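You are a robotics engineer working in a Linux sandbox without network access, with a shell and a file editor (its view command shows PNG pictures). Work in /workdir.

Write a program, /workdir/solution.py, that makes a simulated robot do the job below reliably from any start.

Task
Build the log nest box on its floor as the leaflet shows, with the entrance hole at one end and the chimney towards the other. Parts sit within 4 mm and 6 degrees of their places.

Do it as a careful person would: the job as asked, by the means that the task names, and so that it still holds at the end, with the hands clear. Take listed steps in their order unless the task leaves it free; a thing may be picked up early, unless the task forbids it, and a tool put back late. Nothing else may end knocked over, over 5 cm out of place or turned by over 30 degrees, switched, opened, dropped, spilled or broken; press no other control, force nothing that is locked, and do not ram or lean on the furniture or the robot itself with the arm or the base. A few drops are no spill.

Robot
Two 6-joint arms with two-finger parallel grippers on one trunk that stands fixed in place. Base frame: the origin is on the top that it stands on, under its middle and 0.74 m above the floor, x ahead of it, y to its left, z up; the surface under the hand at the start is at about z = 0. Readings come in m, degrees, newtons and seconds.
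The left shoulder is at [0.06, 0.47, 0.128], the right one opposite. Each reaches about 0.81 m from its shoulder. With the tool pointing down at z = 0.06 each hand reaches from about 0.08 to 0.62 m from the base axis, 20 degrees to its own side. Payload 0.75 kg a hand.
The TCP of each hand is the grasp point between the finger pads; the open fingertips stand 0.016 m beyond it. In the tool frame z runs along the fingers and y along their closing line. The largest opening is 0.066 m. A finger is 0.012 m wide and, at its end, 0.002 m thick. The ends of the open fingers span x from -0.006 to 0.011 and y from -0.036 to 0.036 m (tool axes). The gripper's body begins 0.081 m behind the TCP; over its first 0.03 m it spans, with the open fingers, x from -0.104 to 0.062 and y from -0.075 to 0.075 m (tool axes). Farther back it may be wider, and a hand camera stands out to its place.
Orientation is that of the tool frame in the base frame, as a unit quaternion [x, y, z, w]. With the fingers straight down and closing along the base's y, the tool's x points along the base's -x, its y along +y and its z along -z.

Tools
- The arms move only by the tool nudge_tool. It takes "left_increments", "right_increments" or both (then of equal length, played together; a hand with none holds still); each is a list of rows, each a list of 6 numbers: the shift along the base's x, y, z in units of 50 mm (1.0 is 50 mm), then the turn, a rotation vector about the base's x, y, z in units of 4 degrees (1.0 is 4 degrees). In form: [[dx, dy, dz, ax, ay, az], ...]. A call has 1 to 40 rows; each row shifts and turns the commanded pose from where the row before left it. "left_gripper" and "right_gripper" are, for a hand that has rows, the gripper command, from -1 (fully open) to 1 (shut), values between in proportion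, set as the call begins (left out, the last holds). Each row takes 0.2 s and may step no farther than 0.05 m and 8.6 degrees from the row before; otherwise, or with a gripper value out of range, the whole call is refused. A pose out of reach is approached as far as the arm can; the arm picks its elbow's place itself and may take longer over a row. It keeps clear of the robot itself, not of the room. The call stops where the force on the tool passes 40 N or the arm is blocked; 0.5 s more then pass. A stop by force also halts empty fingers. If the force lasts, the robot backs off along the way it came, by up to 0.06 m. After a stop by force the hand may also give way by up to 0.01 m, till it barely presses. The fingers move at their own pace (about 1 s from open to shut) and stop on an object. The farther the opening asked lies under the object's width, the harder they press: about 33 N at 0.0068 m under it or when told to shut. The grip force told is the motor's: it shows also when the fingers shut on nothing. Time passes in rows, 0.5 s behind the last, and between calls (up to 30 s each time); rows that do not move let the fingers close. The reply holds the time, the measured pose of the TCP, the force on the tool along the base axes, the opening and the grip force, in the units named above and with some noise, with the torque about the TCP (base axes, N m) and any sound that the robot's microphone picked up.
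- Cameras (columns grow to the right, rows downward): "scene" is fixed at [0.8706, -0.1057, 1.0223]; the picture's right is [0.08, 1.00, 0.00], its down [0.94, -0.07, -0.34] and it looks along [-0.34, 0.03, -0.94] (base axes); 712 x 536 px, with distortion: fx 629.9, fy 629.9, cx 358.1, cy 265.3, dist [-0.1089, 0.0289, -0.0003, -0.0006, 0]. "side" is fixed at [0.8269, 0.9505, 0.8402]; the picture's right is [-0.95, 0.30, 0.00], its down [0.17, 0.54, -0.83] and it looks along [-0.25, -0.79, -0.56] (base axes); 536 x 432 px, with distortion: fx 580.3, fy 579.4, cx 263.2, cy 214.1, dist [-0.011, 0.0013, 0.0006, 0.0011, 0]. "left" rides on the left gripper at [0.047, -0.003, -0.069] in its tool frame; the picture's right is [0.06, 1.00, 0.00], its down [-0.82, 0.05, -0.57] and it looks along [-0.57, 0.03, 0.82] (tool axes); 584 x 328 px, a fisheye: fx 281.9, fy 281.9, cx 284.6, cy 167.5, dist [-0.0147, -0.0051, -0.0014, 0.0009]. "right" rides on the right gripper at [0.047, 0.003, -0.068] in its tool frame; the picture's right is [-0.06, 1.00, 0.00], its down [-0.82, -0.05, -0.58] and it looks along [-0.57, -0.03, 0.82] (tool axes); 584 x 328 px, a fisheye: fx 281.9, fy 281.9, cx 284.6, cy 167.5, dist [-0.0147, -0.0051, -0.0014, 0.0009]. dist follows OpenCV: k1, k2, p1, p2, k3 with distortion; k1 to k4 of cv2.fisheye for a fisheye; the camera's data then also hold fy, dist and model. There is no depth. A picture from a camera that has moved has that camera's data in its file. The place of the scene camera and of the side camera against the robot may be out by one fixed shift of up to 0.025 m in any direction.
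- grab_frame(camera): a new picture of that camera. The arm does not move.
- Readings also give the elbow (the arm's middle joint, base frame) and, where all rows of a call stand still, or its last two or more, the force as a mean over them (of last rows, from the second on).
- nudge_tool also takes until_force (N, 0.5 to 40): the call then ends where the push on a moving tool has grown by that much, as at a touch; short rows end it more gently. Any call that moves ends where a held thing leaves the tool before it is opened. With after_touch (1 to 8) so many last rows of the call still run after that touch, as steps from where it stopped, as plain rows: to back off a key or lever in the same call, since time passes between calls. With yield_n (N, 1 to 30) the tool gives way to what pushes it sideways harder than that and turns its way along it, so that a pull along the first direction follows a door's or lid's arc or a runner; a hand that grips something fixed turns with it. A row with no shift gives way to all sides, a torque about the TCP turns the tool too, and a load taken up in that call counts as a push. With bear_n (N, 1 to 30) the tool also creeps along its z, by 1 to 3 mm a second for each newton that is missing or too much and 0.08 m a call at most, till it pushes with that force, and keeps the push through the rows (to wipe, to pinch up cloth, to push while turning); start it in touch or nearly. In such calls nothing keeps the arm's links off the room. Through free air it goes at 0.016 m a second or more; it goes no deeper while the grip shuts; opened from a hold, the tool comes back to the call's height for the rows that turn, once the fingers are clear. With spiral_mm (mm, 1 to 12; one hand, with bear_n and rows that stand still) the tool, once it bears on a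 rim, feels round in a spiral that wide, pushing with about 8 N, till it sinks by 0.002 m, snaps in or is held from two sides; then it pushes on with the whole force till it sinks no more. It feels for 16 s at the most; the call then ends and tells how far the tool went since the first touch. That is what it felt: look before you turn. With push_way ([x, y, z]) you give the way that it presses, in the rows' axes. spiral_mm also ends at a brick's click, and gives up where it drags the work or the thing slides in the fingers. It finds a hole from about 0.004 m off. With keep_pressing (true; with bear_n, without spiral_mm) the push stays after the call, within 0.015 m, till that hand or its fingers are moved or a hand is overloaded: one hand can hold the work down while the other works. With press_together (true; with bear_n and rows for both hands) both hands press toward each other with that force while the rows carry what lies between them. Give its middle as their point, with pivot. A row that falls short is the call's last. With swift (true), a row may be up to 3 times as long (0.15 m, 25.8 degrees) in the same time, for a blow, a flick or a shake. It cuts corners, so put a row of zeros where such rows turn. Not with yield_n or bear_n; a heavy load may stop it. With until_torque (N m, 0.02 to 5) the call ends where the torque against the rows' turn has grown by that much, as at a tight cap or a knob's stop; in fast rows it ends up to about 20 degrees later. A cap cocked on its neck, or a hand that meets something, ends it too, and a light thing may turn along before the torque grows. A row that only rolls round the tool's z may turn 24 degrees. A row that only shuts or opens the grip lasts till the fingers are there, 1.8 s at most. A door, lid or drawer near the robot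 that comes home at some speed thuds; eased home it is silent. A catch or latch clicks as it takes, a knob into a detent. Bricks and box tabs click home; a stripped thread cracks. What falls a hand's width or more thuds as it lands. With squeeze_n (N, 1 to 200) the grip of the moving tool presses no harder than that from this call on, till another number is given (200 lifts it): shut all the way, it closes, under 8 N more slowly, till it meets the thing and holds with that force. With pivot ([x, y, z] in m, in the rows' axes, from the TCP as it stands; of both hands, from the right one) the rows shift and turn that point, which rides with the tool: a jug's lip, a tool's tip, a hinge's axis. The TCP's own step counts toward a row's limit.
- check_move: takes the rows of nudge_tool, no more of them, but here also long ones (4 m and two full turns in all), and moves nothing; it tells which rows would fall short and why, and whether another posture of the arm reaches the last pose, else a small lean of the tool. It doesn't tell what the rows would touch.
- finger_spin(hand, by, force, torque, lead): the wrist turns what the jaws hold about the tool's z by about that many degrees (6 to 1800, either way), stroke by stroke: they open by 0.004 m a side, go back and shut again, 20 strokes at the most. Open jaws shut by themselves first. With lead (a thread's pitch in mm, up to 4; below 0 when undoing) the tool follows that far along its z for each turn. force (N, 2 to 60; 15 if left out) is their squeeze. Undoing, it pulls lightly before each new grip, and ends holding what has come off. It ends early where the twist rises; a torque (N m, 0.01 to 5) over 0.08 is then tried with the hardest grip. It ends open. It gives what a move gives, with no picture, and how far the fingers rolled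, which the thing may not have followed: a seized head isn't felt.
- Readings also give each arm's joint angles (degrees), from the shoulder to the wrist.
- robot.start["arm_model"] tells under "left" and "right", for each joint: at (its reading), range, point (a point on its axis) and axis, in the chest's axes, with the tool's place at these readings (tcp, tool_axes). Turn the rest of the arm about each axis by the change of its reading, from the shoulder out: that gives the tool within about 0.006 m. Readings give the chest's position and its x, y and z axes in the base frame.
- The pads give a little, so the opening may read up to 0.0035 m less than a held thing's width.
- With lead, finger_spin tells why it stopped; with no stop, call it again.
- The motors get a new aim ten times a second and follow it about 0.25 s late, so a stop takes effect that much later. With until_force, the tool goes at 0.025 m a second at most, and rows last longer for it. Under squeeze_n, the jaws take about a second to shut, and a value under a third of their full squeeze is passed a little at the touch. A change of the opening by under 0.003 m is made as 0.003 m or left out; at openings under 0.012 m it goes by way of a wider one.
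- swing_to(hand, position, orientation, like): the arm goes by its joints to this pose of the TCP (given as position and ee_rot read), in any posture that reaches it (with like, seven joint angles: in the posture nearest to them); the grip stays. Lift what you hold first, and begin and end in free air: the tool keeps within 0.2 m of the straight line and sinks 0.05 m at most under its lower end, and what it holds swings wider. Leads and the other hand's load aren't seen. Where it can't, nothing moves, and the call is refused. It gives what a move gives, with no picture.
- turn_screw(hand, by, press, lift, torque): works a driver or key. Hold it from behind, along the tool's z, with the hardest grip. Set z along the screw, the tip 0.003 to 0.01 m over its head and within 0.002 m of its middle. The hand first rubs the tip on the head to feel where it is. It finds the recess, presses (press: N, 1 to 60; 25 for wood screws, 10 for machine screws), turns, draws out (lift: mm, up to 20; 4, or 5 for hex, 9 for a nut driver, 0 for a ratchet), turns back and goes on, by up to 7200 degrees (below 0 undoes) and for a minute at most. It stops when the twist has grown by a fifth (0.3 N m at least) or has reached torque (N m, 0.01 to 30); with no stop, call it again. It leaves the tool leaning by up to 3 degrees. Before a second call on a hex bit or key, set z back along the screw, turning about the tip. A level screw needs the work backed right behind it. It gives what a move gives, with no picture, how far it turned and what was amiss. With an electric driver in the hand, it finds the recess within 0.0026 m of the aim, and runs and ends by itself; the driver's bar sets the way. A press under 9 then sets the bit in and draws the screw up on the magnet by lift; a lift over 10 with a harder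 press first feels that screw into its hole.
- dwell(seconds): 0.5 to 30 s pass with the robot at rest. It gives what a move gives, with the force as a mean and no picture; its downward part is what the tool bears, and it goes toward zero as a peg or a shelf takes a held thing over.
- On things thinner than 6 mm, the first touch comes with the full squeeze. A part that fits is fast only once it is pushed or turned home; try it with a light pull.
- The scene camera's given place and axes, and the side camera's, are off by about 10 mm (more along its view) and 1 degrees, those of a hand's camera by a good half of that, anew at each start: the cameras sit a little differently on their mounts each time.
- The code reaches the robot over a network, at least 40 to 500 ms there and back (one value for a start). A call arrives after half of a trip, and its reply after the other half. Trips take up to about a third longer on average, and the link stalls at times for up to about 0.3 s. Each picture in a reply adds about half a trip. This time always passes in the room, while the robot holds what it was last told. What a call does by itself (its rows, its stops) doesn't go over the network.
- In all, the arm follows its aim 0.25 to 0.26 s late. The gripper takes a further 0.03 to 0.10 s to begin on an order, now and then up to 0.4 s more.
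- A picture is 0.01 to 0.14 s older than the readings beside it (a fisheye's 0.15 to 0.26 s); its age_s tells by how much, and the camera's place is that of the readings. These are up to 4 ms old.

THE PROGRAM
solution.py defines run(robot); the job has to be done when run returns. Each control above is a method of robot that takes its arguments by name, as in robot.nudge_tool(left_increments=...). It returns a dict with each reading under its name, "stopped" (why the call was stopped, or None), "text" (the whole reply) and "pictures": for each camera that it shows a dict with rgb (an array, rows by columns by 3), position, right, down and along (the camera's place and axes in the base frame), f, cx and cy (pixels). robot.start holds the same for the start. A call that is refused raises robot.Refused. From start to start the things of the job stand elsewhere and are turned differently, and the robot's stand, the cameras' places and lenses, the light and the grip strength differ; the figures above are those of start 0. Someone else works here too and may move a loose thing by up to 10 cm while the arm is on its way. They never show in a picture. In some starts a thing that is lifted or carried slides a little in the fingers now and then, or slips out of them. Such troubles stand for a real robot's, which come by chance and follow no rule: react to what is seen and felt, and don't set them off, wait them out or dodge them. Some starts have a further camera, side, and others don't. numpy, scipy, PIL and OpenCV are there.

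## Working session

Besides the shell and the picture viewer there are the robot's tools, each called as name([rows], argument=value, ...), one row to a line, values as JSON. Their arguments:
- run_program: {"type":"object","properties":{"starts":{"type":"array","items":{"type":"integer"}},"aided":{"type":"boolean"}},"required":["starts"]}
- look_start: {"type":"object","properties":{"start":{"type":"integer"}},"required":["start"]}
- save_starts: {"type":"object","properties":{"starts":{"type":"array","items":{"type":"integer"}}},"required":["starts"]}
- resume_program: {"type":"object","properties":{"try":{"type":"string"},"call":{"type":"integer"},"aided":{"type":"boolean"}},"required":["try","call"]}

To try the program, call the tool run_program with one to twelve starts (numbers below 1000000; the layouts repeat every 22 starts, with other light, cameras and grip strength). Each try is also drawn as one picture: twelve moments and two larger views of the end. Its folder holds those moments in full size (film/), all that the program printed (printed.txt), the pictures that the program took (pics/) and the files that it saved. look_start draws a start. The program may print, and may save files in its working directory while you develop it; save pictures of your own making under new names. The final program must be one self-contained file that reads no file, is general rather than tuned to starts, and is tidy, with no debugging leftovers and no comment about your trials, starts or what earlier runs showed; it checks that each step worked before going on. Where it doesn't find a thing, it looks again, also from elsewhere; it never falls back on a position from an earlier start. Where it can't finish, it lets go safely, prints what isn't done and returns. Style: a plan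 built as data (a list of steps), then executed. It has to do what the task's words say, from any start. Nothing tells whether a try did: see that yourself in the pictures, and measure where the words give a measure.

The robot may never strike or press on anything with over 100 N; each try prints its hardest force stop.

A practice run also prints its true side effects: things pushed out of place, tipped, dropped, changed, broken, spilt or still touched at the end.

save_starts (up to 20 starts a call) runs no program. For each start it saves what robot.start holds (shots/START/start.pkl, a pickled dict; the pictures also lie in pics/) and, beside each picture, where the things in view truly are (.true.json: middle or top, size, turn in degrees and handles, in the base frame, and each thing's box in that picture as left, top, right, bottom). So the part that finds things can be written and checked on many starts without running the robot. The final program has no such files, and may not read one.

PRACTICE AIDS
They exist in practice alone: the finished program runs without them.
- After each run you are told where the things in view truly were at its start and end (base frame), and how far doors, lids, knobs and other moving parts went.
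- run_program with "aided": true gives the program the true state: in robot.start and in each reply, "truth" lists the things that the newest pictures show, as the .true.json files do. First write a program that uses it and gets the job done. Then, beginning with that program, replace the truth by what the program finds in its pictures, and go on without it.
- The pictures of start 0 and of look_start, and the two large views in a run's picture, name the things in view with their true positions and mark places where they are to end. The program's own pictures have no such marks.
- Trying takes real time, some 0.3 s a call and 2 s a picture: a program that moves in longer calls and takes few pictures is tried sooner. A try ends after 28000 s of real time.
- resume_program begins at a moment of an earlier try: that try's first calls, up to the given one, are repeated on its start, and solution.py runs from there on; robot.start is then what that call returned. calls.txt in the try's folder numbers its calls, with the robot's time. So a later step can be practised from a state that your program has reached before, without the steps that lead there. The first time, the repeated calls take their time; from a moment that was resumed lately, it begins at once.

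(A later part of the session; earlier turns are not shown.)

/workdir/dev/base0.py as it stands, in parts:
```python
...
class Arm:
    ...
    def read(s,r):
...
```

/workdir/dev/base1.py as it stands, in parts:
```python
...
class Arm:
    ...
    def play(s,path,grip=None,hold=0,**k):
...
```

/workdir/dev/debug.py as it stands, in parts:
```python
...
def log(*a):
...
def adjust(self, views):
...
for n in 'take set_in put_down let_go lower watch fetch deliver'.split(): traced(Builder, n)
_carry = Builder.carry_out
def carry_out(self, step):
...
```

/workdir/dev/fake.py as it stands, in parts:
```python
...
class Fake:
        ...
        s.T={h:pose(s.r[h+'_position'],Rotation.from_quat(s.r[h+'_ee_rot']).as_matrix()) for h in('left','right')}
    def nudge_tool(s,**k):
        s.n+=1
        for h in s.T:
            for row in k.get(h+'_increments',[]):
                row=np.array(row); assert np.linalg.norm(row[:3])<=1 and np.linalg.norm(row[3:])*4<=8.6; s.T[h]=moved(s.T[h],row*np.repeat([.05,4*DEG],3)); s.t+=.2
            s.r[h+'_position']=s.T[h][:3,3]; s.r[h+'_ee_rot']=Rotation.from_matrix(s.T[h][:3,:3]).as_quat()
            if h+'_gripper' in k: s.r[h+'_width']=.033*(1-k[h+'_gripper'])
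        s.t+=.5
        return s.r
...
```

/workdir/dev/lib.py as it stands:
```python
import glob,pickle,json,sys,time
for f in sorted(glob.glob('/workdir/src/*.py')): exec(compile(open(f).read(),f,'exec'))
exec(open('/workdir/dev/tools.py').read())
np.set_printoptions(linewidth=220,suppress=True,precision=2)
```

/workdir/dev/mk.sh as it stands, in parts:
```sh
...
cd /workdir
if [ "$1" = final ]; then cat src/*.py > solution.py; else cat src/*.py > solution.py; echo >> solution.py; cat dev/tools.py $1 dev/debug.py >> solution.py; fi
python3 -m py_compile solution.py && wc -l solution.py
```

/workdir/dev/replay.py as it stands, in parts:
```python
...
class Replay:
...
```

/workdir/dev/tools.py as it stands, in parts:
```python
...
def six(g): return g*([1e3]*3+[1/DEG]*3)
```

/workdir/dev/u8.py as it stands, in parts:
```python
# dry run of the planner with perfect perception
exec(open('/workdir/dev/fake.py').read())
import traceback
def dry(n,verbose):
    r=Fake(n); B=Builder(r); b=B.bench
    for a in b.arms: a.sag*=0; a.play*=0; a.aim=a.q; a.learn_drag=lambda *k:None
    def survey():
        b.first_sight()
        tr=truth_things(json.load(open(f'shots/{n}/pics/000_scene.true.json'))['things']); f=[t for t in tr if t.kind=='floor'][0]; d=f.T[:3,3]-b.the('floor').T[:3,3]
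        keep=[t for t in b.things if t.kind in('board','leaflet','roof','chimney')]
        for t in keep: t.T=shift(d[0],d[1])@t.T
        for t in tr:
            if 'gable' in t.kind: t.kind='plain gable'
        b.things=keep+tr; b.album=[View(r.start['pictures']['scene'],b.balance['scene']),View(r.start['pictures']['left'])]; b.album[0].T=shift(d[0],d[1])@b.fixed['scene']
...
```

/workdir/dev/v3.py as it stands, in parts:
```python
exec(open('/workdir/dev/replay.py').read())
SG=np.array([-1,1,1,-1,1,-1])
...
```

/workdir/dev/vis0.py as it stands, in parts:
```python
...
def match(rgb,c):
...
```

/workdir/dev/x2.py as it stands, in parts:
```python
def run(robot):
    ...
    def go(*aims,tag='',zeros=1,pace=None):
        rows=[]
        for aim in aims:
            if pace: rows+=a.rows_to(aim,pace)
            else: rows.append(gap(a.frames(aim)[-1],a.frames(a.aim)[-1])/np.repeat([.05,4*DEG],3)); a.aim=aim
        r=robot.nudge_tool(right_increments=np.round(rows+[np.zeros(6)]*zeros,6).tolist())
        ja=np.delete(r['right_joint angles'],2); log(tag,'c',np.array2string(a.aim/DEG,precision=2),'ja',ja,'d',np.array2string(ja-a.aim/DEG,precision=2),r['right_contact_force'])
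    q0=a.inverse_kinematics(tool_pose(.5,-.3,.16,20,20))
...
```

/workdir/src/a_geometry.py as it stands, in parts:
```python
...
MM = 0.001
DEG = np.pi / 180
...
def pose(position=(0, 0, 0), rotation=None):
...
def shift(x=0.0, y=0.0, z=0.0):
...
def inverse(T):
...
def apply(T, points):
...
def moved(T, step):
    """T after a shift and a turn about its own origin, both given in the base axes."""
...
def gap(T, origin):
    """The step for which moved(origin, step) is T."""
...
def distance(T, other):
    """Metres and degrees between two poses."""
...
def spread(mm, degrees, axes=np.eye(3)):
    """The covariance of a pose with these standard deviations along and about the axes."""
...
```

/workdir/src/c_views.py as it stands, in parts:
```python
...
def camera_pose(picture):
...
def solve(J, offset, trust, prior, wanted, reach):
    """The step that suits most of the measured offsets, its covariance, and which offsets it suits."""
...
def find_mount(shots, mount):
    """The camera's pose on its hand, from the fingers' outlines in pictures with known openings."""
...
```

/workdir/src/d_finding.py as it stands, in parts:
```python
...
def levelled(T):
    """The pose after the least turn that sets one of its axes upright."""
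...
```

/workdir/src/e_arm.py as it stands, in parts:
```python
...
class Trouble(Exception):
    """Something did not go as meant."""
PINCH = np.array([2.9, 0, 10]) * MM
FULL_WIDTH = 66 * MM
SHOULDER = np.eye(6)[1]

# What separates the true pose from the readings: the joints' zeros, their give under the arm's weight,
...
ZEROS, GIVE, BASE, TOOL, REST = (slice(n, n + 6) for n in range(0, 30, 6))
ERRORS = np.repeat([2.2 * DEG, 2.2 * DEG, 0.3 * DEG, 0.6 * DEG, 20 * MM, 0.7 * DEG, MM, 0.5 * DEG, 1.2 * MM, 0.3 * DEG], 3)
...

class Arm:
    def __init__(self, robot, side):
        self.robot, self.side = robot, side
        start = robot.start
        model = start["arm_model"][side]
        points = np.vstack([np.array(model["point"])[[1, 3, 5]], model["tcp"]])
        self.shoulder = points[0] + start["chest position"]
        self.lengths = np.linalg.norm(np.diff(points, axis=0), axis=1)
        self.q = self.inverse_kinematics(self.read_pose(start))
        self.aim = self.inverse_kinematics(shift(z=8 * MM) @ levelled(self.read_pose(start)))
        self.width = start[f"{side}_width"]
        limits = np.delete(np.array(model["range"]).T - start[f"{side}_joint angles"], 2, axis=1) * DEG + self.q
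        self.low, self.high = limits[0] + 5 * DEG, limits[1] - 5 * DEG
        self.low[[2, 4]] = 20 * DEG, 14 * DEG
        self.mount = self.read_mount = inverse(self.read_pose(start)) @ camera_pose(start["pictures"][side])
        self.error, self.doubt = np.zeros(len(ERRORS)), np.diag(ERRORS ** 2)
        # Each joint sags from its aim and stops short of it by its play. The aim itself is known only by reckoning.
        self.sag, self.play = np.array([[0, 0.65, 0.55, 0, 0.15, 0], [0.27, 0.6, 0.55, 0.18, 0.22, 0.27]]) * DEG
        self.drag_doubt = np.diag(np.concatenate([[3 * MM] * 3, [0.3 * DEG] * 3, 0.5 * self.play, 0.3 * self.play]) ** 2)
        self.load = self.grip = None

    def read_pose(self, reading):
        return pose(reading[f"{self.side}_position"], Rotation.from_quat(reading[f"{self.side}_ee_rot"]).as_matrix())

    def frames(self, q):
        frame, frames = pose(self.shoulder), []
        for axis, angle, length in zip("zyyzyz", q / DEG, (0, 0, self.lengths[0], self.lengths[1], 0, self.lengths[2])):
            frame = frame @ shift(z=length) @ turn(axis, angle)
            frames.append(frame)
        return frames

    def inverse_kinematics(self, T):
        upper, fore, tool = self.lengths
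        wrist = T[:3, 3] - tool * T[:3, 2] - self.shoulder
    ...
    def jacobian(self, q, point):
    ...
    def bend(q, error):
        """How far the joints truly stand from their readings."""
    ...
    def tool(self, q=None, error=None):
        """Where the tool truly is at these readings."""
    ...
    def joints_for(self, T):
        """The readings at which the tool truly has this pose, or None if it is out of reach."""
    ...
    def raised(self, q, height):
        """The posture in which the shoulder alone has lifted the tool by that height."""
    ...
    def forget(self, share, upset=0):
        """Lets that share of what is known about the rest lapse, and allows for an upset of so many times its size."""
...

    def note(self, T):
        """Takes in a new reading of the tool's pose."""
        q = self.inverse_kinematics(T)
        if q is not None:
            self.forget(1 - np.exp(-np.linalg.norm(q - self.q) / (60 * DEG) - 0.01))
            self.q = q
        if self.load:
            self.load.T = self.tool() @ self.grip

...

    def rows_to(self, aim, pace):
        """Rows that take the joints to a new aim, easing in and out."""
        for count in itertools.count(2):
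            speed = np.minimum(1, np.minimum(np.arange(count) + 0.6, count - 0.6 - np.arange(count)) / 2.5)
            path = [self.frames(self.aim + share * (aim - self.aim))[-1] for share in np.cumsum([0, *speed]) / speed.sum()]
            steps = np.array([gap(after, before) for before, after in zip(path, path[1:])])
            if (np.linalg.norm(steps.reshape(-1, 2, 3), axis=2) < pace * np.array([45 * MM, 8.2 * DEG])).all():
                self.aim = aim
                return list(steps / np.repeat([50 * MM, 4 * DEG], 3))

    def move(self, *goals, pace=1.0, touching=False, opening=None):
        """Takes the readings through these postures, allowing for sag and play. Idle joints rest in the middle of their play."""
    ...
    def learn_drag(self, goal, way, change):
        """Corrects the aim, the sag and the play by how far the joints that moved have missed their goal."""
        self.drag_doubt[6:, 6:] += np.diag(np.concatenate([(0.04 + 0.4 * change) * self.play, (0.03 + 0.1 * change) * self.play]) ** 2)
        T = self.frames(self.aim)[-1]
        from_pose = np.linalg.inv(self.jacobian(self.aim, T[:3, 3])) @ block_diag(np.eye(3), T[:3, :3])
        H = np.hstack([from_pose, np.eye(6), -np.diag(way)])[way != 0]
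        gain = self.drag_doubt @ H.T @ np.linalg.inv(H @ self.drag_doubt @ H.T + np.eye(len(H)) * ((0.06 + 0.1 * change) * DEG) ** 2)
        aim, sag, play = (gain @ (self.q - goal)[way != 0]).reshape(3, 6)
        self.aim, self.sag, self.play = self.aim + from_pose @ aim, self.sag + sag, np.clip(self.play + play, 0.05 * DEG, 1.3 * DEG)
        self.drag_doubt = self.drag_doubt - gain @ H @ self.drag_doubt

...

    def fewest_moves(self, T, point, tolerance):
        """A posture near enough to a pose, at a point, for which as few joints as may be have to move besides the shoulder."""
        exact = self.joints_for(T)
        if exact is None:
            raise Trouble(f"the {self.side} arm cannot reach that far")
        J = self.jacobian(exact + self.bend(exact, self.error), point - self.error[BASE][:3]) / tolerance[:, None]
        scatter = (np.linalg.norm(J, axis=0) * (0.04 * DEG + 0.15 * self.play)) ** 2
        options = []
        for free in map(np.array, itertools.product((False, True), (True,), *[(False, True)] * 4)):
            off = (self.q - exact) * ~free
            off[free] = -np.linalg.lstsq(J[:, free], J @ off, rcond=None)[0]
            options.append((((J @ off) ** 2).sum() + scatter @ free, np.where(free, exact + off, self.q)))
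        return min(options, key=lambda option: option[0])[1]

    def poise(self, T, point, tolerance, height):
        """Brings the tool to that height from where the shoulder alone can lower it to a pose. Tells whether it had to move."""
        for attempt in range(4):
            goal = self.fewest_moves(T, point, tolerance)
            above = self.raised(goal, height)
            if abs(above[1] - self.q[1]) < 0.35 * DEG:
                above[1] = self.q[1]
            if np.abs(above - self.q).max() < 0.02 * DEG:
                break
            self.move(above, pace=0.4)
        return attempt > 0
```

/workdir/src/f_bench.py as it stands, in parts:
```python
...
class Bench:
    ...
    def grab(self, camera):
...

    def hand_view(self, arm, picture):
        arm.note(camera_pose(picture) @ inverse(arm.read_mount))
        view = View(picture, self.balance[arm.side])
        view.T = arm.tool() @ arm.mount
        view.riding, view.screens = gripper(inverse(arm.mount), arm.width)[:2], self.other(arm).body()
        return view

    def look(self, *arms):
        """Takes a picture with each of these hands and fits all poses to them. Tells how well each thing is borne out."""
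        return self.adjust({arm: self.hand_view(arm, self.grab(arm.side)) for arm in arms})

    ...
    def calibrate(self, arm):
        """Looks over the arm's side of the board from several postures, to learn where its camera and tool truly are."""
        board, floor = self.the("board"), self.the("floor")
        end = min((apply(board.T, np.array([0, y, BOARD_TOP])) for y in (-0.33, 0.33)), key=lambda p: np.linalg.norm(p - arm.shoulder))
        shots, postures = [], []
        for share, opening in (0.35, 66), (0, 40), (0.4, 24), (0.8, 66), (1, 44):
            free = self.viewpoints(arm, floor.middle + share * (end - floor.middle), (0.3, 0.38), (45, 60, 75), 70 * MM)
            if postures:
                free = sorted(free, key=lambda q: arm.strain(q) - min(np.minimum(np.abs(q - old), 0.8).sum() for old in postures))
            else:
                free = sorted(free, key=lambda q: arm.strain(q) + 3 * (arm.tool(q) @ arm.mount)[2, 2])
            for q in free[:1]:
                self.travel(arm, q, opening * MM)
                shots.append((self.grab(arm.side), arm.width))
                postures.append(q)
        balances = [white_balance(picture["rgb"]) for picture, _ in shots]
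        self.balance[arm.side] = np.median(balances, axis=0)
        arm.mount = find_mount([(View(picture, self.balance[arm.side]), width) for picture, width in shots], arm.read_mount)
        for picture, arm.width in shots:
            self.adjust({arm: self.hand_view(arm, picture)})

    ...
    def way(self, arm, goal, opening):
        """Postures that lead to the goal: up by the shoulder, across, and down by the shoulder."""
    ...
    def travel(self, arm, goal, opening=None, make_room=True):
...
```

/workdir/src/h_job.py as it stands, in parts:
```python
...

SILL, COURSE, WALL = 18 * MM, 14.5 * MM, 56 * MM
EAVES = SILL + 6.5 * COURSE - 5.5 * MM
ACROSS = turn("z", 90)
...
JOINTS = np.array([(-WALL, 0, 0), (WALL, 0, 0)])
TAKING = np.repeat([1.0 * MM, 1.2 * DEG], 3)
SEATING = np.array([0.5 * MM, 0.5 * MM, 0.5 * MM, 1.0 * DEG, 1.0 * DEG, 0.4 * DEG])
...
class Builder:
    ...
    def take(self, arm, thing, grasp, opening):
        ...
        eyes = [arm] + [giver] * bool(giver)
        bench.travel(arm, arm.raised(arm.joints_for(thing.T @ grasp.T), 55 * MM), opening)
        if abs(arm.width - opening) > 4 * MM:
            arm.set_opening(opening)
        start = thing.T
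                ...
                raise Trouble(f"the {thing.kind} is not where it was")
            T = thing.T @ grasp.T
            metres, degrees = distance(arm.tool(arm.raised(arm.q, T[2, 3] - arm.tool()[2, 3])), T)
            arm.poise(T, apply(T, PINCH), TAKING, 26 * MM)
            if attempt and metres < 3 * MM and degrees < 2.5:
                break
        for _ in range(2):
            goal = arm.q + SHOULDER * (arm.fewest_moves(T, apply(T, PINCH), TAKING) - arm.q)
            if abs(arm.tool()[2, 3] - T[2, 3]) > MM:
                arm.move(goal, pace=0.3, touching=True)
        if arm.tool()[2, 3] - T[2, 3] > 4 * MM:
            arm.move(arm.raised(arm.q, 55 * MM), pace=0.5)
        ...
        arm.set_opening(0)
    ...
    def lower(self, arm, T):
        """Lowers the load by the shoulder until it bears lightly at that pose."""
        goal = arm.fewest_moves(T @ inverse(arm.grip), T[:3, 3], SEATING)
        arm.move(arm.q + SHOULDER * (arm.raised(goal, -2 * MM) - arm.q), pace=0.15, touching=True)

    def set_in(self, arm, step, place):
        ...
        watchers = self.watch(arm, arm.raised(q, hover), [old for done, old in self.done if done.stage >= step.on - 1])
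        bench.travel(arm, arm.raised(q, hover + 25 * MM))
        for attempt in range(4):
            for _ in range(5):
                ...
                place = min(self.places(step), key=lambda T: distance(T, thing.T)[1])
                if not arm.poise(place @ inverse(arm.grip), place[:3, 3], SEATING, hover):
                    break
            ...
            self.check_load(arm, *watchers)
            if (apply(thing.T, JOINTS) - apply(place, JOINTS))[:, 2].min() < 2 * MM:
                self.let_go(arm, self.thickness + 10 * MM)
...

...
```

```bash
cd /workdir/runs/010_start0; python3 - <<'E'
import re
L=open('log.txt').read().splitlines()
for l in L:
    m=re.match(r'\[(\d+) \d+s\] (\S*) c \[(.*?)\] ja \[(.*?)\] d \[(.*?)\]',l)
    if not m: continue
    n,tag=m[1],m[2]; c,ja,d=([float(x) for x in m[i].split()] for i in(3,4,5))
    if tag[:1]=='j': j=int(tag[1]); print(tag,c[j],ja[j],'%.2f'%d[j],'|',*ja) 
    else: print(tag,*['%6.2f'%x for x in d])
E
```

```text
   0.08 -10.68  11.47   0.34  -0.00  -0.03
zero   0.08 -10.58  11.47   0.34  -0.00  -0.03
zero   0.08 -10.58  11.57   0.34  -0.00  -0.03
zero   0.08 -10.58  11.57   0.34  -0.00  -0.03
zero   0.08 -10.58  11.57   0.34  -0.00  -0.03
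j4 57.5 57.4 -0.10 | 21.3 10.6 93.0 -0.2 57.4 1.4
j4 57.6 57.4 -0.20 | 21.3 10.6 93.0 -0.2 57.4 1.4
j4 57.7 57.8 0.10 | 21.3 10.7 93.0 -0.3 57.8 1.4
j4 57.8 57.8 -0.00 | 21.3 10.7 93.0 -0.3 57.8 1.4
j4 57.9 57.8 -0.10 | 21.3 10.7 93.0 -0.3 57.8 1.4
j4 58.0 57.8 -0.20 | 21.3 10.7 93.0 -0.4 57.8 1.4
j4 58.1 57.8 -0.30 | 21.3 10.7 93.0 -0.4 57.8 1.4
j4 58.2 57.8 -0.40 | 21.3 10.7 93.2 -0.4 57.8 1.4
j4 58.3 57.8 -0.50 | 21.3 10.7 93.2 -0.4 57.8 1.5
j4 58.4 58.3 -0.10 | 21.3 10.7 93.2 -0.1 58.3 1.4
j4 58.3 58.3 -0.00 | 21.3 10.7 93.2 -0.1 58.3 1.4
j4 58.2 58.1 -0.10 | 21.3 10.7 93.2 -0.3 58.1 1.4
j4 58.1 58.1 -0.00 | 21.3 10.7 93.2 -0.3 58.1 1.4
j4 58.0 58.1 0.10 | 21.3 10.8 93.2 -0.3 58.1 1.4
j4 57.9 58.1 0.20 | 21.3 10.8 93.2 -0.3 58.1 1.4
j4 57.8 57.9 0.10 | 21.3 10.8 93.2 -0.4 57.9 1.4
j4 57.7 57.9 0.20 | 21.3 10.8 93.2 -0.4 57.9 1.4
j4 57.6 57.9 0.30 | 21.3 10.8 93.2 -0.4 57.9 1.4
j4 57.5 57.4 -0.10 | 21.3 10.8 93.2 -0.2 57.4 1.4
j4 57.4 57.4 -0.00 | 21.3 10.8 93.2 -0.2 57.4 1.4
j4 57.3 57.4 0.10 | 21.3 10.8 93.2 -0.2 57.4 1.4
j4 57.2 57.2 -0.00 | 21.3 10.8 93.2 -0.4 57.2 1.4
j4 57.1 57.2 0.10 | 21.3 10.8 93.2 -0.4 57.2 1.4
j4 57.0 57.1 0.10 | 21.3 10.8 93.2 -0.4 57.1 1.5
j4 56.9 57.1 0.20 | 21.3 10.8 93.2 -0.4 57.1 1.5
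j4 56.8 57.1 0.30 | 21.3 10.8 93.2 -0.4 57.1 1.5
j4 56.9 57.1 0.20 | 21.3 10.8 93.2 -0.4 57.1 1.5
j4 57.0 57.1 0.10 | 21.3 10.8 93.1 -0.4 57.1 1.5
j4 57.1 57.1 -0.00 | 21.3 10.8 93.1 -0.4 57.1 1.5
j4 57.2 57.1 -0.10 | 21.3 10.9 93.1 -0.4 57.1 1.5
j4 57.3 57.1 -0.20 | 21.3 10.9 93.2 -0.4 57.1 1.5
j4 57.4 57.2 -0.20 | 21.3 10.9 93.2 -0.4 57.2 1.5
j2 81.58 93.2 11.62 | 21.3 10.9 93.2 -0.4 57.2 1.5
j2 81.73 93.4 11.67 | 21.3 10.9 93.4 -0.4 57.0 1.5
j2 81.88 93.5 11.62 | 21.3 10.9 93.5 -0.4 57.0 1.5
j2 82.03 93.7 11.67 | 21.3 10.9 93.7 -0.4 57.0 1.5
j2 82.18 93.7 11.52 | 21.3 10.9 93.7 -0.2 57.5 1.4
j2 82.33 93.7 11.37 | 21.3 10.9 93.7 -0.2 57.4 1.4
j2 82.48 93.9 11.42 | 21.3 10.9 93.9 -0.2 57.2 1.4
j2 82.63 94.1 11.47 | 21.3 10.9 94.1 -0.2 57.1 1.4
j2 82.78 94.2 11.42 | 21.3 10.9 94.2 -0.4 57.6 1.4
j2 82.93 94.2 11.27 | 21.3 10.9 94.2 -0.4 57.4 1.4
j2 82.78 94.2 11.42 | 21.3 10.9 94.2 -0.4 57.4 1.4
j2 82.63 94.2 11.57 | 21.3 10.9 94.2 -0.4 57.5 1.4
j2 82.48 94.2 11.72 | 21.3 10.9 94.2 -0.4 57.7 1.4
j2 82.33 94.2 11.87 | 21.3 10.9 94.2 -0.1 57.6 1.4
j2 82.18 93.9 11.72 | 21.3 10.9 93.9 -0.2 57.7 1.4
j2 82.03 93.8 11.77 | 21.3 10.9 93.8 -0.3 57.7 1.4
j2 81.88 93.7 11.82 | 21.3 10.9 93.7 -0.5 57.2 1.4
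j2 81.73 93.7 11.97 | 21.3 10.9 93.7 -0.4 57.2 1.4
j2 81.58 93.6 12.02 | 21.3 10.9 93.6 -0.4 57.2 1.4
j2 81.43 93.4 11.97 | 21.3 10.9 93.4 -0.4 57.6 1.4
j2 81.28 93.3 12.02 | 21.3 10.9 93.3 -0.4 57.3 1.4
j2 81.13 93.3 12.17 | 21.3 10.9 93.3 -0.4 57.2 1.4
j2 80.98 93.1 12.12 | 21.3 10.9 93.1 -0.4 57.3 1.4
j2 80.83 92.8 11.97 | 21.3 10.9 92.8 -0.4 57.6 1.4
j2 80.68 92.4 11.72 | 21.3 10.9 92.4 -0.3 57.8 1.4
j2 80.53 92.4 11.87 | 21.3 10.9 92.4 -0.3 57.6 1.4
j2 80.68 92.4 11.72 | 21.3 10.9 92.4 -0.3 57.5 1.4
j2 80.83 92.4 11.57 | 21.3 10.9 92.4 -0.3 57.4 1.4
j2 80.98 92.5 11.52 | 21.3 10.9 92.5 -0.3 57.3 1.4
j2 81.13 92.5 11.37 | 21.3 10.9 92.5 -0.3 57.3 1.4
j2 81.28 92.9 11.62 | 21.3 10.9 92.9 -0.3 57.0 1.4
j2 81.43 93.3 11.87 | 21.3 10.9 93.3 -0.3 57.2 1.4
j3 -0.44 -0.3 0.14 | 21.3 10.9 93.3 -0.3 57.2 1.4
j3 -0.34 -0.3 0.04 | 21.3 10.9 93.3 -0.3 57.2 1.4
j3 -0.24 -0.3 -0.06 | 21.3 10.9 93.3 -0.3 57.2 1.4
j3 -0.14 0.1 0.24 | 21.3 10.9 93.3 0.1 57.4 1.4
j3 -0.04 0.1 0.14 | 21.3 10.9 93.3 0.1 57.4 1.4
j3 0.06 0.1 0.04 | 21.3 10.9 93.2 0.1 57.4 1.4
j3 0.16 0.1 -0.06 | 21.3 10.9 93.2 0.1 57.4 1.4
j3 0.26 0.1 -0.16 | 21.3 10.9 93.2 0.1 57.4 1.4
j3 0.36 0.5 0.14 | 21.3 10.9 93.2 0.5 57.6 1.4
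j3 0.46 0.5 0.04 | 21.3 10.9 93.2 0.5 57.6 1.4
j3 0.36 0.5 0.14 | 21.3 10.9 93.2 0.5 57.6 1.4
j3 0.26 0.5 0.24 | 21.3 11.0 93.2 0.5 57.6 1.4
j3 0.16 0.3 0.14 | 21.3 11.0 93.2 0.3 57.5 1.4
j3 0.06 0.2 0.14 | 21.3 11.0 93.1 0.2 57.5 1.4
j3 -0.04 0.2 0.24 | 21.3 11.0 93.1 0.2 57.5 1.4
j3 -0.14 0.0 0.14 | 21.3 11.0 93.1 0.0 57.5 1.4
j3 -0.24 0.0 0.24 | 21.3 11.0 93.1 0.0 57.5 1.4
j3 -0.34 -0.1 0.24 | 21.3 11.0 93.1 -0.1 57.5 1.4
j3 -0.44 -0.1 0.34 | 21.3 11.0 93.1 -0.1 57.4 1.4
j3 -0.54 -0.1 0.44 | 21.3 11.0 93.1 -0.1 57.4 1.4
j3 -0.64 -0.1 0.54 | 21.3 11.0 93.1 -0.1 57.4 1.4
j3 -0.74 -0.3 0.44 | 21.3 11.0 93.1 -0.3 57.2 1.4
j3 -0.84 -0.3 0.54 | 21.3 11.0 93.2 -0.3 57.2 1.4
j3 -0.94 -1.0 -0.06 | 21.3 11.0 93.2 -1.0 57.2 1.5
j3 -1.04 -1.0 0.04 | 21.3 11.0 93.2 -1.0 57.2 1.6
j3 -1.14 -1.0 0.14 | 21.3 11.0 93.2 -1.0 57.2 1.6
j3 -1.04 -1.0 0.04 | 21.3 11.0 93.2 -1.0 57.2 1.6
j3 -0.94 -1.0 -0.06 | 21.3 11.0 93.2 -1.0 57.2 1.6
j3 -0.84 -1.0 -0.16 | 21.3 11.0 93.2 -1.0 57.2 1.6
j3 -0.74 -0.5 0.24 | 21.3 11.0 93.2 -0.5 57.2 1.5
j3 -0.64 -0.5 0.14 | 21.3 11.0 93.2 -0.5 57.2 1.5
j3 -0.54 -0.5 0.04 | 21.3 11.0 93.2 -0.5 57.2 1.6
j1 21.38 11.0 -10.38 | 21.3 11.0 93.2 -0.5 57.2 1.6
j1 21.58 11.0 -10.58 | 21.3 11.0 93.2 -0.5 57.2 1.6
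j1 21.78 11.2 -10.58 | 21.3 11.2 93.2 -0.4 57.2 1.5
j1 21.98 11.3 -10.68 | 21.3 11.3 93.2 -0.3 57.2 1.5
j1 22.18 11.7 -10.48 | 21.3 11.7 93.2 -0.5 57.5 1.5
j1 22.38 11.7 -10.68 | 21.3 11.7 93.2 -0.5 57.5 1.5
j1 22.58 11.9 -10.68 | 21.3 11.9 93.2 -0.4 57.4 1.5
j1 22.78 12.0 -10.78 | 21.3 12.0 93.2 -0.3 57.3 1.5
j1 22.98 12.1 -10.88 | 21.3 12.1 93.2 -0.3 57.2 1.5
j1 23.18 12.6 -10.58 | 21.3 12.6 93.2 -0.5 57.4 1.5
j1 22.98 12.6 -10.38 | 21.3 12.6 93.2 -0.5 57.7 1.5
j1 22.78 12.6 -10.18 | 21.3 12.6 93.2 -0.3 57.5 1.5
j1 22.58 12.6 -9.98 | 21.3 12.6 93.1 -0.3 57.8 1.5
j1 22.38 12.6 -9.78 | 21.3 12.6 93.1 -0.3 57.4 1.5
j1 22.18 12.6 -9.58 | 21.3 12.6 93.1 -0.3 57.7 1.5
j1 21.98 12.6 -9.38 | 21.3 12.6 93.1 -0.4 57.3 1.5
j1 21.78 12.5 -9.28 | 21.3 12.5 93.1 -0.4 57.3 1.5
j1 21.58 12.4 -9.18 | 21.3 12.4 93.1 -0.4 57.6 1.5
j1 21.38 12.1 -9.28 | 21.3 12.1 93.1 -0.6 57.7 1.5
j1 21.18 11.8 -9.38 | 21.3 11.8 93.1 -0.4 57.4 1.5
j1 20.98 11.7 -9.28 | 21.3 11.7 93.1 -0.4 57.4 1.5
j1 20.78 11.5 -9.28 | 21.3 11.5 93.1 -0.5 57.5 1.6
j1 20.58 11.3 -9.28 | 21.3 11.3 93.1 -0.5 57.5 1.6
j1 20.38 11.0 -9.38 | 21.3 11.0 93.1 -0.7 57.3 1.6
j1 20.18 11.0 -9.18 | 21.3 11.0 93.1 -0.7 57.3 1.6
j1 19.98 10.7 -9.28 | 21.3 10.7 93.1 -0.3 57.4 1.6
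j1 20.18 10.6 -9.58 | 21.3 10.6 93.1 -0.2 57.1 1.6
j1 20.38 10.6 -9.78 | 21.3 10.6 93.1 -0.4 57.3 1.6
j1 20.58 10.6 -9.98 | 21.3 10.6 93.1 -0.4 57.2 1.6
j1 20.78 10.6 -10.18 | 21.3 10.6 93.1 -0.4 57.5 1.6
j1 20.98 10.6 -10.38 | 21.3 10.6 93.1 -0.4 57.5 1.6
j1 21.18 10.6 -10.58 | 21.3 10.6 93.1 -0.4 57.1 1.6
plain  -0.29 -10.12  11.89   0.40   0.27  -0.76
plain  -0.23 -10.64  11.19  -0.03  -0.03   0.17
plain  -0.24  -9.44  11.51  -0.02  -0.03  -0.11
plain   0.18 -10.32  12.02   0.29   0.16  -0.32
plain  -0.25 -10.24  11.38   0.07   0.03  -0.33
plain  -0.40 -10.26  12.10   0.49   0.05  -0.15
plain   0.01 -10.66  11.30   0.42   0.06  -0.17
plain  -0.21  -9.55  11.99   0.26   0.44  -0.58
plain   0.21 -10.54  11.40   0.16  -0.25   0.35
plain  -0.29  -9.18  12.07   0.04   0.24   0.07
dith1  -0.03  -9.87  11.79   0.08  -0.10  -0.07
dith1   0.08  -9.96  11.84   0.12  -0.36   0.02
dith1   0.10  -9.99  11.97   0.19  -0.04  -0.22
dith1   0.08  -9.80  11.76   0.24  -0.16  -0.00
dith1   0.15  -9.95  11.75  -0.13   0.07   0.11
dith1   0.12  -9.91  11.84   0.21  -0.06  -0.14
dith1   0.08  -9.92  11.79   0.19  -0.26   0.01
dith1   0.08  -9.92  11.94  -0.04  -0.19   0.11
dith1   0.20  -9.84  11.74  -0.12  -0.34   0.24
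dith1   0.16  -9.70  11.61   0.00  -0.38  -0.06
dith2   0.09 -10.14  11.94  -0.19  -0.12  -0.11
dith2   0.00 -10.03  11.72  -0.24   0.03  -0.04
dith2   0.16  -9.70  11.50   0.01  -0.04   0.22
dith2   0.06  -9.82  11.67   0.05  -0.30  -0.02
dith2   0.07 -10.00  11.79  -0.01  -0.33   0.01
dith2   0.06  -9.81  11.82   0.23  -0.25  -0.33
dith2   0.09 -10.03  11.74  -0.08  -0.16   0.11
dith2   0.10 -10.03  11.82  -0.18  -0.04  -0.06
dith2   0.12 -10.10  11.88  -0.15  -0.33  -0.19
dith2   0.12  -9.80  11.64  -0.18  -0.35   0.17
oneway  -0.14 -10.67  11.49  -0.10  -0.33  -0.46
oneway  -0.01 -10.50  11.25  -0.12   0.01  -0.08
oneway  -0.17 -10.56  11.41  -0.01  -0.21  -0.37
oneway  -0.08 -10.56  11.33  -0.24  -0.15  -0.02
oneway  -0.18 -10.58  11.35  -0.01  -0.20  -0.42
oneway  -0.17 -10.55  11.45   0.18  -0.08  -0.42
oneway  -0.07 -10.52  11.35  -0.20  -0.23   0.02
oneway  -0.07 -10.32  11.24   0.07  -0.19  -0.36
oneway  -0.07 -10.41  11.25  -0.08   0.28  -0.21
oneway  -0.11 -10.33  11.58  -0.08   0.02  -0.31
```

```bash
cd /workdir; cat > dev/v4.py <<'E'
exec(open('/workdir/dev/replay.py').read())
r=Replay('runs/010_start0'); side='right'; a=Arm(r,side); T=a.frames(a.aim)[-1]; X=[];D=[]
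for n,(name,k,rep) in enumerate(r.tape):
    for row in k[side+'_increments']: T=moved(T,np.array(row)*np.repeat([.05,4*DEG],3))
    X.append([*T[:3,3]*1e3,*Rotation.from_matrix(T[:3,:3]).as_quat(canonical=True)*1e3]); D.append(np.delete(rep[side+'_joint angles'],2)-a.inverse_kinematics(T)/DEG)
X=np.array(X);D=np.array(D); D=D-D.mean(0)
for j in (3,4,5):
  print('joint',j,'sd',D[:,j].std())
  for i,nm in enumerate('x y z qx qy qz qw'.split()):
    P=np.linspace(.4,12,3000); s=np.abs(np.exp(2j*np.pi*X[:,i][None]/P[:,None])@D[:,j])/len(D)*2
    b=s.argmax(); print('   ',nm,'period %.3f amp %.2f'%(P[b],s[b]),' at 1.0: %.2f'%(np.abs(np.exp(2j*np.pi*X[:,i])@D[:,j])/len(D)*2))
E
python3 dev/v4.py; cat runs/010_start0/calls.txt | sed -n 5,8p | cut -c1-600
```

```text
joint 3 sd 0.15577127024484605
    x period 0.613 amp 0.04  at 1.0: 0.03
    y period 4.434 amp 0.05  at 1.0: 0.02
    z period 0.524 amp 0.05  at 1.0: 0.03
    qx period 4.450 amp 0.08  at 1.0: 0.06
    qy period 0.590 amp 0.06  at 1.0: 0.05
    qz period 4.933 amp 0.05  at 1.0: 0.01
    qw period 6.976 amp 0.06  at 1.0: 0.02
joint 4 sd 0.19003580689822758
    x period 2.319 amp 0.05  at 1.0: 0.03
    y period 3.467 amp 0.06  at 1.0: 0.02
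    z period 1.023 amp 0.08  at 1.0: 0.07
    qx period 0.412 amp 0.07  at 1.0: 0.01
    qy period 1.464 amp 0.09  at 1.0: 0.03
    qz period 3.282 amp 0.05  at 1.0: 0.01
    qw period 0.702 amp 0.06  at 1.0: 0.04
joint 5 sd 0.1304862901645571
    x period 0.427 amp 0.04  at 1.0: 0.03
    y period 0.856 amp 0.04  at 1.0: 0.01
    z period 0.412 amp 0.06  at 1.0: 0.02
    qx period 12.000 amp 0.06  at 1.0: 0.05
    qy period 1.328 amp 0.04  at 1.0: 0.02
    qz period 0.752 amp 0.04  at 1.0: 0.02
    qw period 1.603 amp 0.06  at 1.0: 0.03
5 6.8 s nudge_tool
6 7.8 s nudge_tool
7 8.8 s nudge_tool
8 9.8 s nudge_tool
```

```bash
cd /workdir; cat > dev/v5.py <<'E'
exec(open('/workdir/dev/replay.py').read())
for d in 'runs/009_start0','runs/009_start1':
  r=Replay(d)
  for side in 'left','right':
    a=Arm(r,side); m=r.start['arm_model'][side]
    q=a.inverse_kinematics(pose(np.add(m['tcp'],r.start['chest position']),np.array(m['tool_axes']).T))
    J=a.jacobian(q,np.zeros(3)); sg=np.sign((J[3:].T*np.delete(m['axis'],2,0)).sum(1)); z=q-sg*np.delete(m['at'],2)*DEG
    print(side,sg,z/DEG,a.lengths*1e3,six(gap(a.frames(q)[-1],a.read_pose(r.start))))
    mount=inverse(a.frames(q)[-1])@camera_pose(r.start['pictures'][side])
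    E=[];C=[]
    for name,k,rep in r.tape:
        if side+'_position' in rep: q=z+sg*np.delete(rep[side+'_joint angles'],2)*DEG; E.append(six(gap(a.read_pose(rep),a.frames(q)[-1]))); P=a.read_pose(rep)
        if side in (rep.get('pictures') or {}): C.append(six(gap(camera_pose(rep['pictures'][side])@inverse(mount),P)))
    print('  pose-FK',np.mean(E,0),np.std(E,0)); print('  cam-pose',np.mean(C,0),np.std(C,0))
print({k:v for k,v in rep.items() if k!='truth'}); print([t for t in r.tape if t[0]=='grab_frame'][-1][2]['pictures'])
E
python3 dev/v5.py | cut -c1-900; grep truth runs/009_start0/log.txt | head
```

```text
left [-1.  1.  1. -1.  1. -1.] [ -0.01  11.2  -11.18   0.04  -0.05  -0.05] [305.93 299.99 199.76] [ 0.1   0.1  -0.   -0.06 -0.    0.05]
  pose-FK [ 0.05  0.    0.14 -0.03  0.02  0.03] [0.25 0.2  0.3  0.06 0.06 0.08]
  cam-pose [-0.02 -0.12 -0.1   0.   -0.02  0.01] [0.12 0.16 0.19 0.04 0.04 0.06]
right [1. 1. 1. 1. 1. 1.] [  0.    11.21 -11.21  -0.02  -0.05   0.04] [305.92 300.02 199.74] [ 0.2   0.1  -0.1  -0.03 -0.02 -0.02]
  pose-FK [-0.27  0.1   0.07  0.03  0.04  0.01] [0.26 0.24 0.33 0.06 0.07 0.06]
  cam-pose [-1.16 -0.23  0.13 -0.01  0.02 -0.01] [0.54 0.4  0.33 0.06 0.06 0.05]
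left [-1.  1.  1. -1.  1. -1.] [  0.01  11.2  -11.2   -0.02  -0.05  -0.03] [305.86 300.08 199.67] [ 0.2   0.1   0.11 -0.01  0.06  0.01]
  pose-FK [-0.24 -0.06 -0.09  0.    0.01 -0.02] [0.22 0.24 0.32 0.07 0.06 0.07]
  cam-pose [ 0.2  -0.09  0.23  0.05 -0.03 -0.01] [0.15 0.15 0.19 0.07 0.05 0.05]
right [1. 1. 1. 1. 1. 1.] [ -0.    11.22 -11.22  -0.02  -0.04   0.05] [305.85 300.   199.74] [-0.   -0.1   0.3   0.   -0.09 -0.07]
  pose-FK [-0.35  0.06 -0.13  0.03  0.05  0.  ] [0.22 0.24 0.32 0.06 0.06 0.07]
  cam-pose [ 1.42 -0.14 -0.33 -0.11 -0.13 -0.01] [0.33 0.35 0.37 0.05 0.05 0.05]
{'stopped': None, 'time': 580.1, 'left_position': [0.2973, 0.6688, 0.2813], 'left_ee_rot': [-0.336, 0.938, 0.03, 0.083], 'left_contact_force': [1.7, 0.2, -3.5], 'left_wrist_torque': [0.08, -0.03, 0.12], 'left_width': 0.0658, 'left_grip_force': 0.1, 'left_joint angles': [-40.0, -15.4, 0.0, 96.8, 0.2, 88.5, -0.7], 'left_elbow': [0.0429, 0.4561, 0.4329], 'right_position': [0.2956, -0.6677, 0.2911], 'right_ee_rot': [0.34, 0.935, -0.034, 0.093], 'right_contact_force': [4.7, -2.9, 4.0], 'right_wrist_torque': [-0.04, 0.1, 0.05], 'right_width': 0.0318, 'right_grip_force': 0.0, 'right_joint angles': [-40.0, -16.3, 0.0, 95.8, 0.0, 89.1, -0.1], 'right_elbow': [0.039, -0.4528, 0.433], "right joints allow a turn about the tool's z of": [170.0, -170.0], 'chest position': [0.0002, 0.0, 0.1281], 'chest axes': [[1.0, 0.0, 0.0], [0.0, 1.0, 0.0], [0.0, 0.0, 1.0]], 'pictures': {}}
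{'scene': {'position': array([0.78, 0.31, 1.17]), 'right': array([-0.63,  0.78,  0.  ]), 'down': array([ 0.72,  0.59, -0.37]), 'along': array([-0.28, -0.23, -0.93]), 'f': 464.1, 'cx': 358.1, 'cy': 265.3, 'fy': 464.1, 'dist': array([-0.11,  0.03, -0.  , -0.  ,  0.  ]), 'model': 'radial', 'age_s': 0.111, 'rgb': None}}
[221 308s]    truth floor [0. 0. 0.] 0 est err [0. 0. 0. 0. 0. 0.]
[221 308s]    truth log [-55.   1.  30.] 0 est err [-0.3  0.1  0.3  0.  -0.4  0. ]
[441 544s]    truth floor [0. 0. 0.] 0 est err [0. 0. 0. 0. 0. 0.]
[441 544s]    truth log [57.  1. 30.] 0 est err [-0.6 -0.4  0.5  0.7 -0.3 -0.1]
[441 544s]    truth log [-55.   1.  30.] 0 est err [-0.9 -0.4 -0.4  0.6  0.7 -0.9]
```

```bash
cd /workdir
python3 - <<'E'
s=open('src/e_arm.py').read()
a=s.index('class Arm:'); b=s.index('    def frames(self, q):')
s=s[:a]+'''class Arm:
    def __init__(self, robot, side):
        self.robot, self.side = robot, side
        start = robot.start
        model, chest = start["arm_model"][side], np.array(start["chest position"])
        points = np.vstack([np.array(model["point"])[[1, 3, 5]], model["tcp"]]) + chest
        self.shoulder, self.lengths = points[0], np.linalg.norm(np.diff(points, axis=0), axis=1)
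        self.q = self.inverse_kinematics(pose(points[3], np.transpose(model["tool_axes"])))
        self.signs = np.sign((self.jacobian(self.q, chest)[3:].T * np.delete(model["axis"], 2, 0)).sum(1))
        self.zeros = self.q - self.signs * np.delete(model["at"], 2) * DEG
        limits = np.sort(self.zeros + self.signs * np.delete(model["range"], 2, 0).T * DEG, axis=0)
        self.low, self.high = limits[0] + 5 * DEG, limits[1] - 5 * DEG
        self.low[[2, 4]] = 20 * DEG, 14 * DEG
        self.width = start[f"{side}_width"]
        self.mount = self.read_mount = inverse(self.read_pose(start)) @ camera_pose(start["pictures"][side])
        self.error, self.doubt = np.zeros(len(ERRORS)), np.diag(ERRORS ** 2)
        # Each joint sags from its aim and stops short of it by its play. The aim itself is known only by reckoning.
        self.aim = self.inverse_kinematics(shift(z=8 * MM) @ levelled(self.read_pose(start)))
        self.sag, self.play = SAG.copy(), PLAY.copy()
        self.drag_doubt = np.diag(np.concatenate([[3 * MM] * 3, [0.3 * DEG] * 3, DRIFT * 2, PLAY * 0.3]) ** 2)
        self.load = self.grip = None

    def read_pose(self, reading):
        return pose(reading[f"{self.side}_position"], Rotation.from_quat(reading[f"{self.side}_ee_rot"]).as_matrix())

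'''+s[b:]
s=s.replace('''SHOULDER = np.eye(6)[1]
''','''SHOULDER, WRIST = np.eye(6, dtype=bool)[1], np.arange(6) > 2

# For each joint: how far it sags, how far friction holds it back, how that drifts with the posture, and how it scatters.
SAG, PLAY, DRIFT, SCATTER = np.array([(0, 0.65, 0.5, 0, 0.15, 0), (0.2, 0.6, 0.38, 0.03, 0.03, 0.2),
                                      (0.08, 0.25, 0.22, 0.08, 0.1, 0.08), (0.07, 0.13, 0.12, 0.17, 0.19, 0.18)]) * DEG
''')
a=s.index('    def note(self, T):'); b=s.index('    def rows_to(')
s=s[:a]+'''    def note(self, T, q):
        """Takes in a new reading of the tool's pose together with the joint angles, which are rounded differently."""
        chain = self.frames(q)[-1]
        J = self.jacobian(q, chain[:3, 3]) * 0.05 * DEG
        q = q + 0.05 * DEG * J.T @ np.linalg.solve(J @ J.T + spread(0.1, 0.06), gap(T, chain))
        self.forget(1 - np.exp(-np.linalg.norm(q - self.q) / (60 * DEG) - 0.01))
        self.q = q
        if self.load:
            self.load.T = self.tool() @ self.grip

    # -- moving

    def send(self, rows, **options):
        reply = self.robot.nudge_tool(**{f"{self.side}_increments": np.round(rows, 6).tolist()}, **options)
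        self.note(self.read_pose(reply), self.zeros + self.signs * np.delete(reply[f"{self.side}_joint angles"], 2) * DEG)
        self.width = reply[f"{self.side}_width"]
        if reply["stopped"]:
            self.aim = self.q - self.sag
            self.drag_doubt[:6, :6] += spread(8, 1.5)
            raise Trouble(f"the {self.side} arm was stopped: {reply['stopped']}")

'''+s[b:]
s=s.replace('''np.diag(np.concatenate([(0.04 + 0.4 * change) * self.play, (0.03 + 0.1 * change) * self.play]) ** 2)''','''np.diag(np.concatenate([(0.1 + change) * DRIFT, (0.03 + 0.1 * change) * PLAY]) ** 2)''')
s=s.replace('''        H = np.hstack([from_pose, np.eye(6), -np.diag(way)])[way != 0]
        gain = self.drag_doubt @ H.T @ np.linalg.inv(H @ self.drag_doubt @ H.T + np.eye(len(H)) * ((0.06 + 0.1 * change) * DEG) ** 2)
''','''        H = np.hstack([from_pose, np.eye(6), -np.diag(way)])[way != 0]
        gain = self.drag_doubt @ H.T @ np.linalg.inv(H @ self.drag_doubt @ H.T + np.diag(((1 + 0.5 * change) * SCATTER[way != 0]) ** 2))
''')
s=s.replace("np.clip(self.play + play, 0.05 * DEG, 1.3 * DEG)","np.clip(self.play + play, 0, 2.5 * PLAY)")
a=s.index('    def fewest_moves(')
s=s[:a]+'''    def fewest_moves(self, T, point, tolerance, choices=((0, 0), (1, 0), (0, 1), (1, 1))):
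        """A posture near enough to a pose, at a point, that leaves the waist and the elbow as they stand if it can."""
        exact = self.joints_for(T)
        if exact is None:
            raise Trouble(f"the {self.side} arm cannot reach that far")
        J = self.jacobian(exact + self.bend(exact, self.error), point - self.error[BASE][:3]) / tolerance[:, None]
        scatter = (np.linalg.norm(J, axis=0) * SCATTER) ** 2
        options = []
        for waist, elbow in choices:
            free = np.array([waist, 1, elbow, 1, 1, 1], bool)
            off = (self.q - exact) * ~free
            off[free] = -np.linalg.lstsq(J[:, free], J @ off, rcond=None)[0]
            options.append((((J @ off) ** 2).sum() + scatter @ free, np.where(free, exact + off, self.q)))
        return min(options, key=lambda option: option[0])[1]

    def poise(self, T, point, tolerance, height):
        """Brings the tool to that height, from where shoulder and wrist can lower it to a pose. Tells how far it had to go."""
        start = self.tool()
        for _ in range(4):
            above = self.raised(self.fewest_moves(T, point, tolerance), height)
            if (np.abs(above - self.q) < np.array([0.01, 0.35, 0.01, 0.7, 0.7, 1]) * DEG).all():
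                break
            self.move(np.where(SHOULDER & (np.abs(above - self.q) < 0.35 * DEG), self.q, above), pace=0.4)
        return distance(self.tool(), start)[0]

    def descend(self, T, point, tolerance, pace):
        """Trims the wrist and then lowers the tool to a pose by the shoulder."""
        goal = self.fewest_moves(T, point, tolerance, [(0, 0)])
        self.move(np.where(WRIST, goal, self.q), goal, pace=pace, touching=True)
'''
open('src/e_arm.py','w').write(s)

s=open('src/f_bench.py').read()
s=s.replace('''    def hand_view(self, arm, picture):
        arm.note(camera_pose(picture) @ inverse(arm.read_mount))
''','''    def hand_view(self, arm, picture, q):
        arm.note(camera_pose(picture) @ inverse(arm.read_mount), q)
''')
s=s.replace("self.hand_view(arm, self.grab(arm.side))","self.hand_view(arm, self.grab(arm.side), arm.q)")
s=s.replace("shots.append((self.grab(arm.side), arm.width))\n                postures.append(q)","shots.append((self.grab(arm.side), arm.width))\n                postures.append(arm.q)")
s=s.replace('''        arm.mount = find_mount(''','''        mounts = [inverse(arm.frames(q)[-1]) @ camera_pose(picture) for (picture, _), q in zip(shots, postures)]
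        arm.read_mount = moved(mounts[0], np.mean([gap(mount, mounts[0]) for mount in mounts], axis=0))
        arm.mount = find_mount(''')
s=s.replace('''        for picture, arm.width in shots:
            self.adjust({arm: self.hand_view(arm, picture)})''','''        for (picture, arm.width), q in zip(shots, postures):
            self.adjust({arm: self.hand_view(arm, picture, q)})''')
open('src/f_bench.py','w').write(s)

s=open('src/h_job.py').read()
s=s.replace("14.5 * MM, 56 * MM\nEAVES = SILL + 6.5 * COURSE - 5.5 * MM","12 * MM, 56 * MM\nEAVES = SILL + 6 * COURSE")
s=s.replace('''            T = thing.T @ grasp.T
            metres, degrees = distance(arm.tool(arm.raised(arm.q, T[2, 3] - arm.tool()[2, 3])), T)
            arm.poise(T, apply(T, PINCH), TAKING, 26 * MM)
            if attempt and metres < 3 * MM and degrees < 2.5:
                break
        for _ in range(2):
            goal = arm.q + SHOULDER * (arm.fewest_moves(T, apply(T, PINCH), TAKING) - arm.q)
            if abs(arm.tool()[2, 3] - T[2, 3]) > MM:
                arm.move(goal, pace=0.3, touching=True)
''','''            T = thing.T @ grasp.T
            if arm.poise(T, apply(T, PINCH), TAKING, 26 * MM) < 5 * MM:
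                break
        for _ in range(2):
            if abs(arm.tool()[2, 3] - T[2, 3]) > 1.5 * MM:
                arm.descend(T, apply(T, PINCH), TAKING, 0.3)
''')
s=s.replace('''        goal = arm.fewest_moves(T @ inverse(arm.grip), T[:3, 3], SEATING)
        arm.move(arm.q + SHOULDER * (arm.raised(goal, -2 * MM) - arm.q), pace=0.15, touching=True)
''','''        arm.descend(shift(z=-1.5 * MM) @ T @ inverse(arm.grip), T[:3, 3], SEATING, 0.15)
''')
s=s.replace('''        bench.travel(arm, arm.raised(q, hover + 25 * MM))
''','''        bench.travel(arm, arm.raised(q, hover + 25 * MM), make_room=not watchers)
''')
s=s.replace("if not arm.poise(place @ inverse(arm.grip), place[:3, 3], SEATING, hover):","if arm.poise(place @ inverse(arm.grip), place[:3, 3], SEATING, hover) < 3 * MM:")
s=s.replace("[:, 2].min() < 2 * MM:","[:, 2].max() < 3.5 * MM:").replace("for attempt in range(4):\n            for _ in range(5):","for attempt in range(6):\n            for _ in range(5):")
open('src/h_job.py','w').write(s)

s=open('dev/fake.py').read()
s=s.replace("            if h+'_gripper' in k","            a=s.arm[h]; s.r[h+'_joint angles']=np.insert((a.inverse_kinematics(s.T[h])-a.zeros)*a.signs/DEG,2,0)\n            if h+'_gripper' in k").replace("    def nudge_tool","        s.arm={h:Arm(s,h) for h in s.T}\n    def nudge_tool")
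open('dev/fake.py','w').write(s)
s=open('dev/u8.py').read()
s=s.replace("a.sag*=0; a.play*=0; a.aim=a.q;","a.sag*=0; a.play*=0; a.aim=a.inverse_kinematics(r.T[a.side]);")
open('dev/u8.py','w').write(s)
s=open('dev/debug.py').read()
s=s.replace("_carry = Builder","""_lower = Builder.lower
def lower(self, arm, T):
    offs = lambda: np.array2string(((apply(arm.load.T, JOINTS) - apply(T, JOINTS)) @ T[:3, :3] * 1e3).ravel(), precision=1)
    a = offs(); _lower(self, arm, T); b = offs(); self.bench.look(arm); log('LOWER', arm.load.kind, a, '->', b, 'seen', offs())
Builder.lower = lower
_carry = Builder""")
open('dev/debug.py','w').write(s)
E
time python3 dev/u8.py 0
```

```text
2 True ['Llog(430,67) o16 l-50 c0 w46'] 1.7s 13 38
2 True ['Rlog(585,-70) o0 l40 c0 w46'] 1.3s 25 66
3 True ['Rlog(572,-215) o0 l-10 c0 w46'] 0.7s 35 84
3 True ['Rlog(640,-70) o-32 l51 c-8 w46', 'Llog(334,66) o16 l-30 c0 w46'] 3.1s 55 142
4 True ['Rlog(455,-295) o0 l20 c0 w39'] 1.0s 66 162
4 True ['Rlog(403,-295) o0 l-10 c0 w39'] 1.3s 77 192
5 True ['Rlog(572,-268) o0 l0 c0 w46'] 0.6s 87 209
TROUBLE 5 the left arm finds no free way ['Rlog(572,-321) o16 l-20 c0 w46', 'Llog(330,-60) o-16 l50 c0 w46'] bench.travel(arm, arm.raised(arm.joints_for(thing.T @ grasp.T), 55 * MM), opening)
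0 takes 2 cpu 20 sim 230
real	0m20.371s
user	0m25.151s
sys	0m0.196s
```

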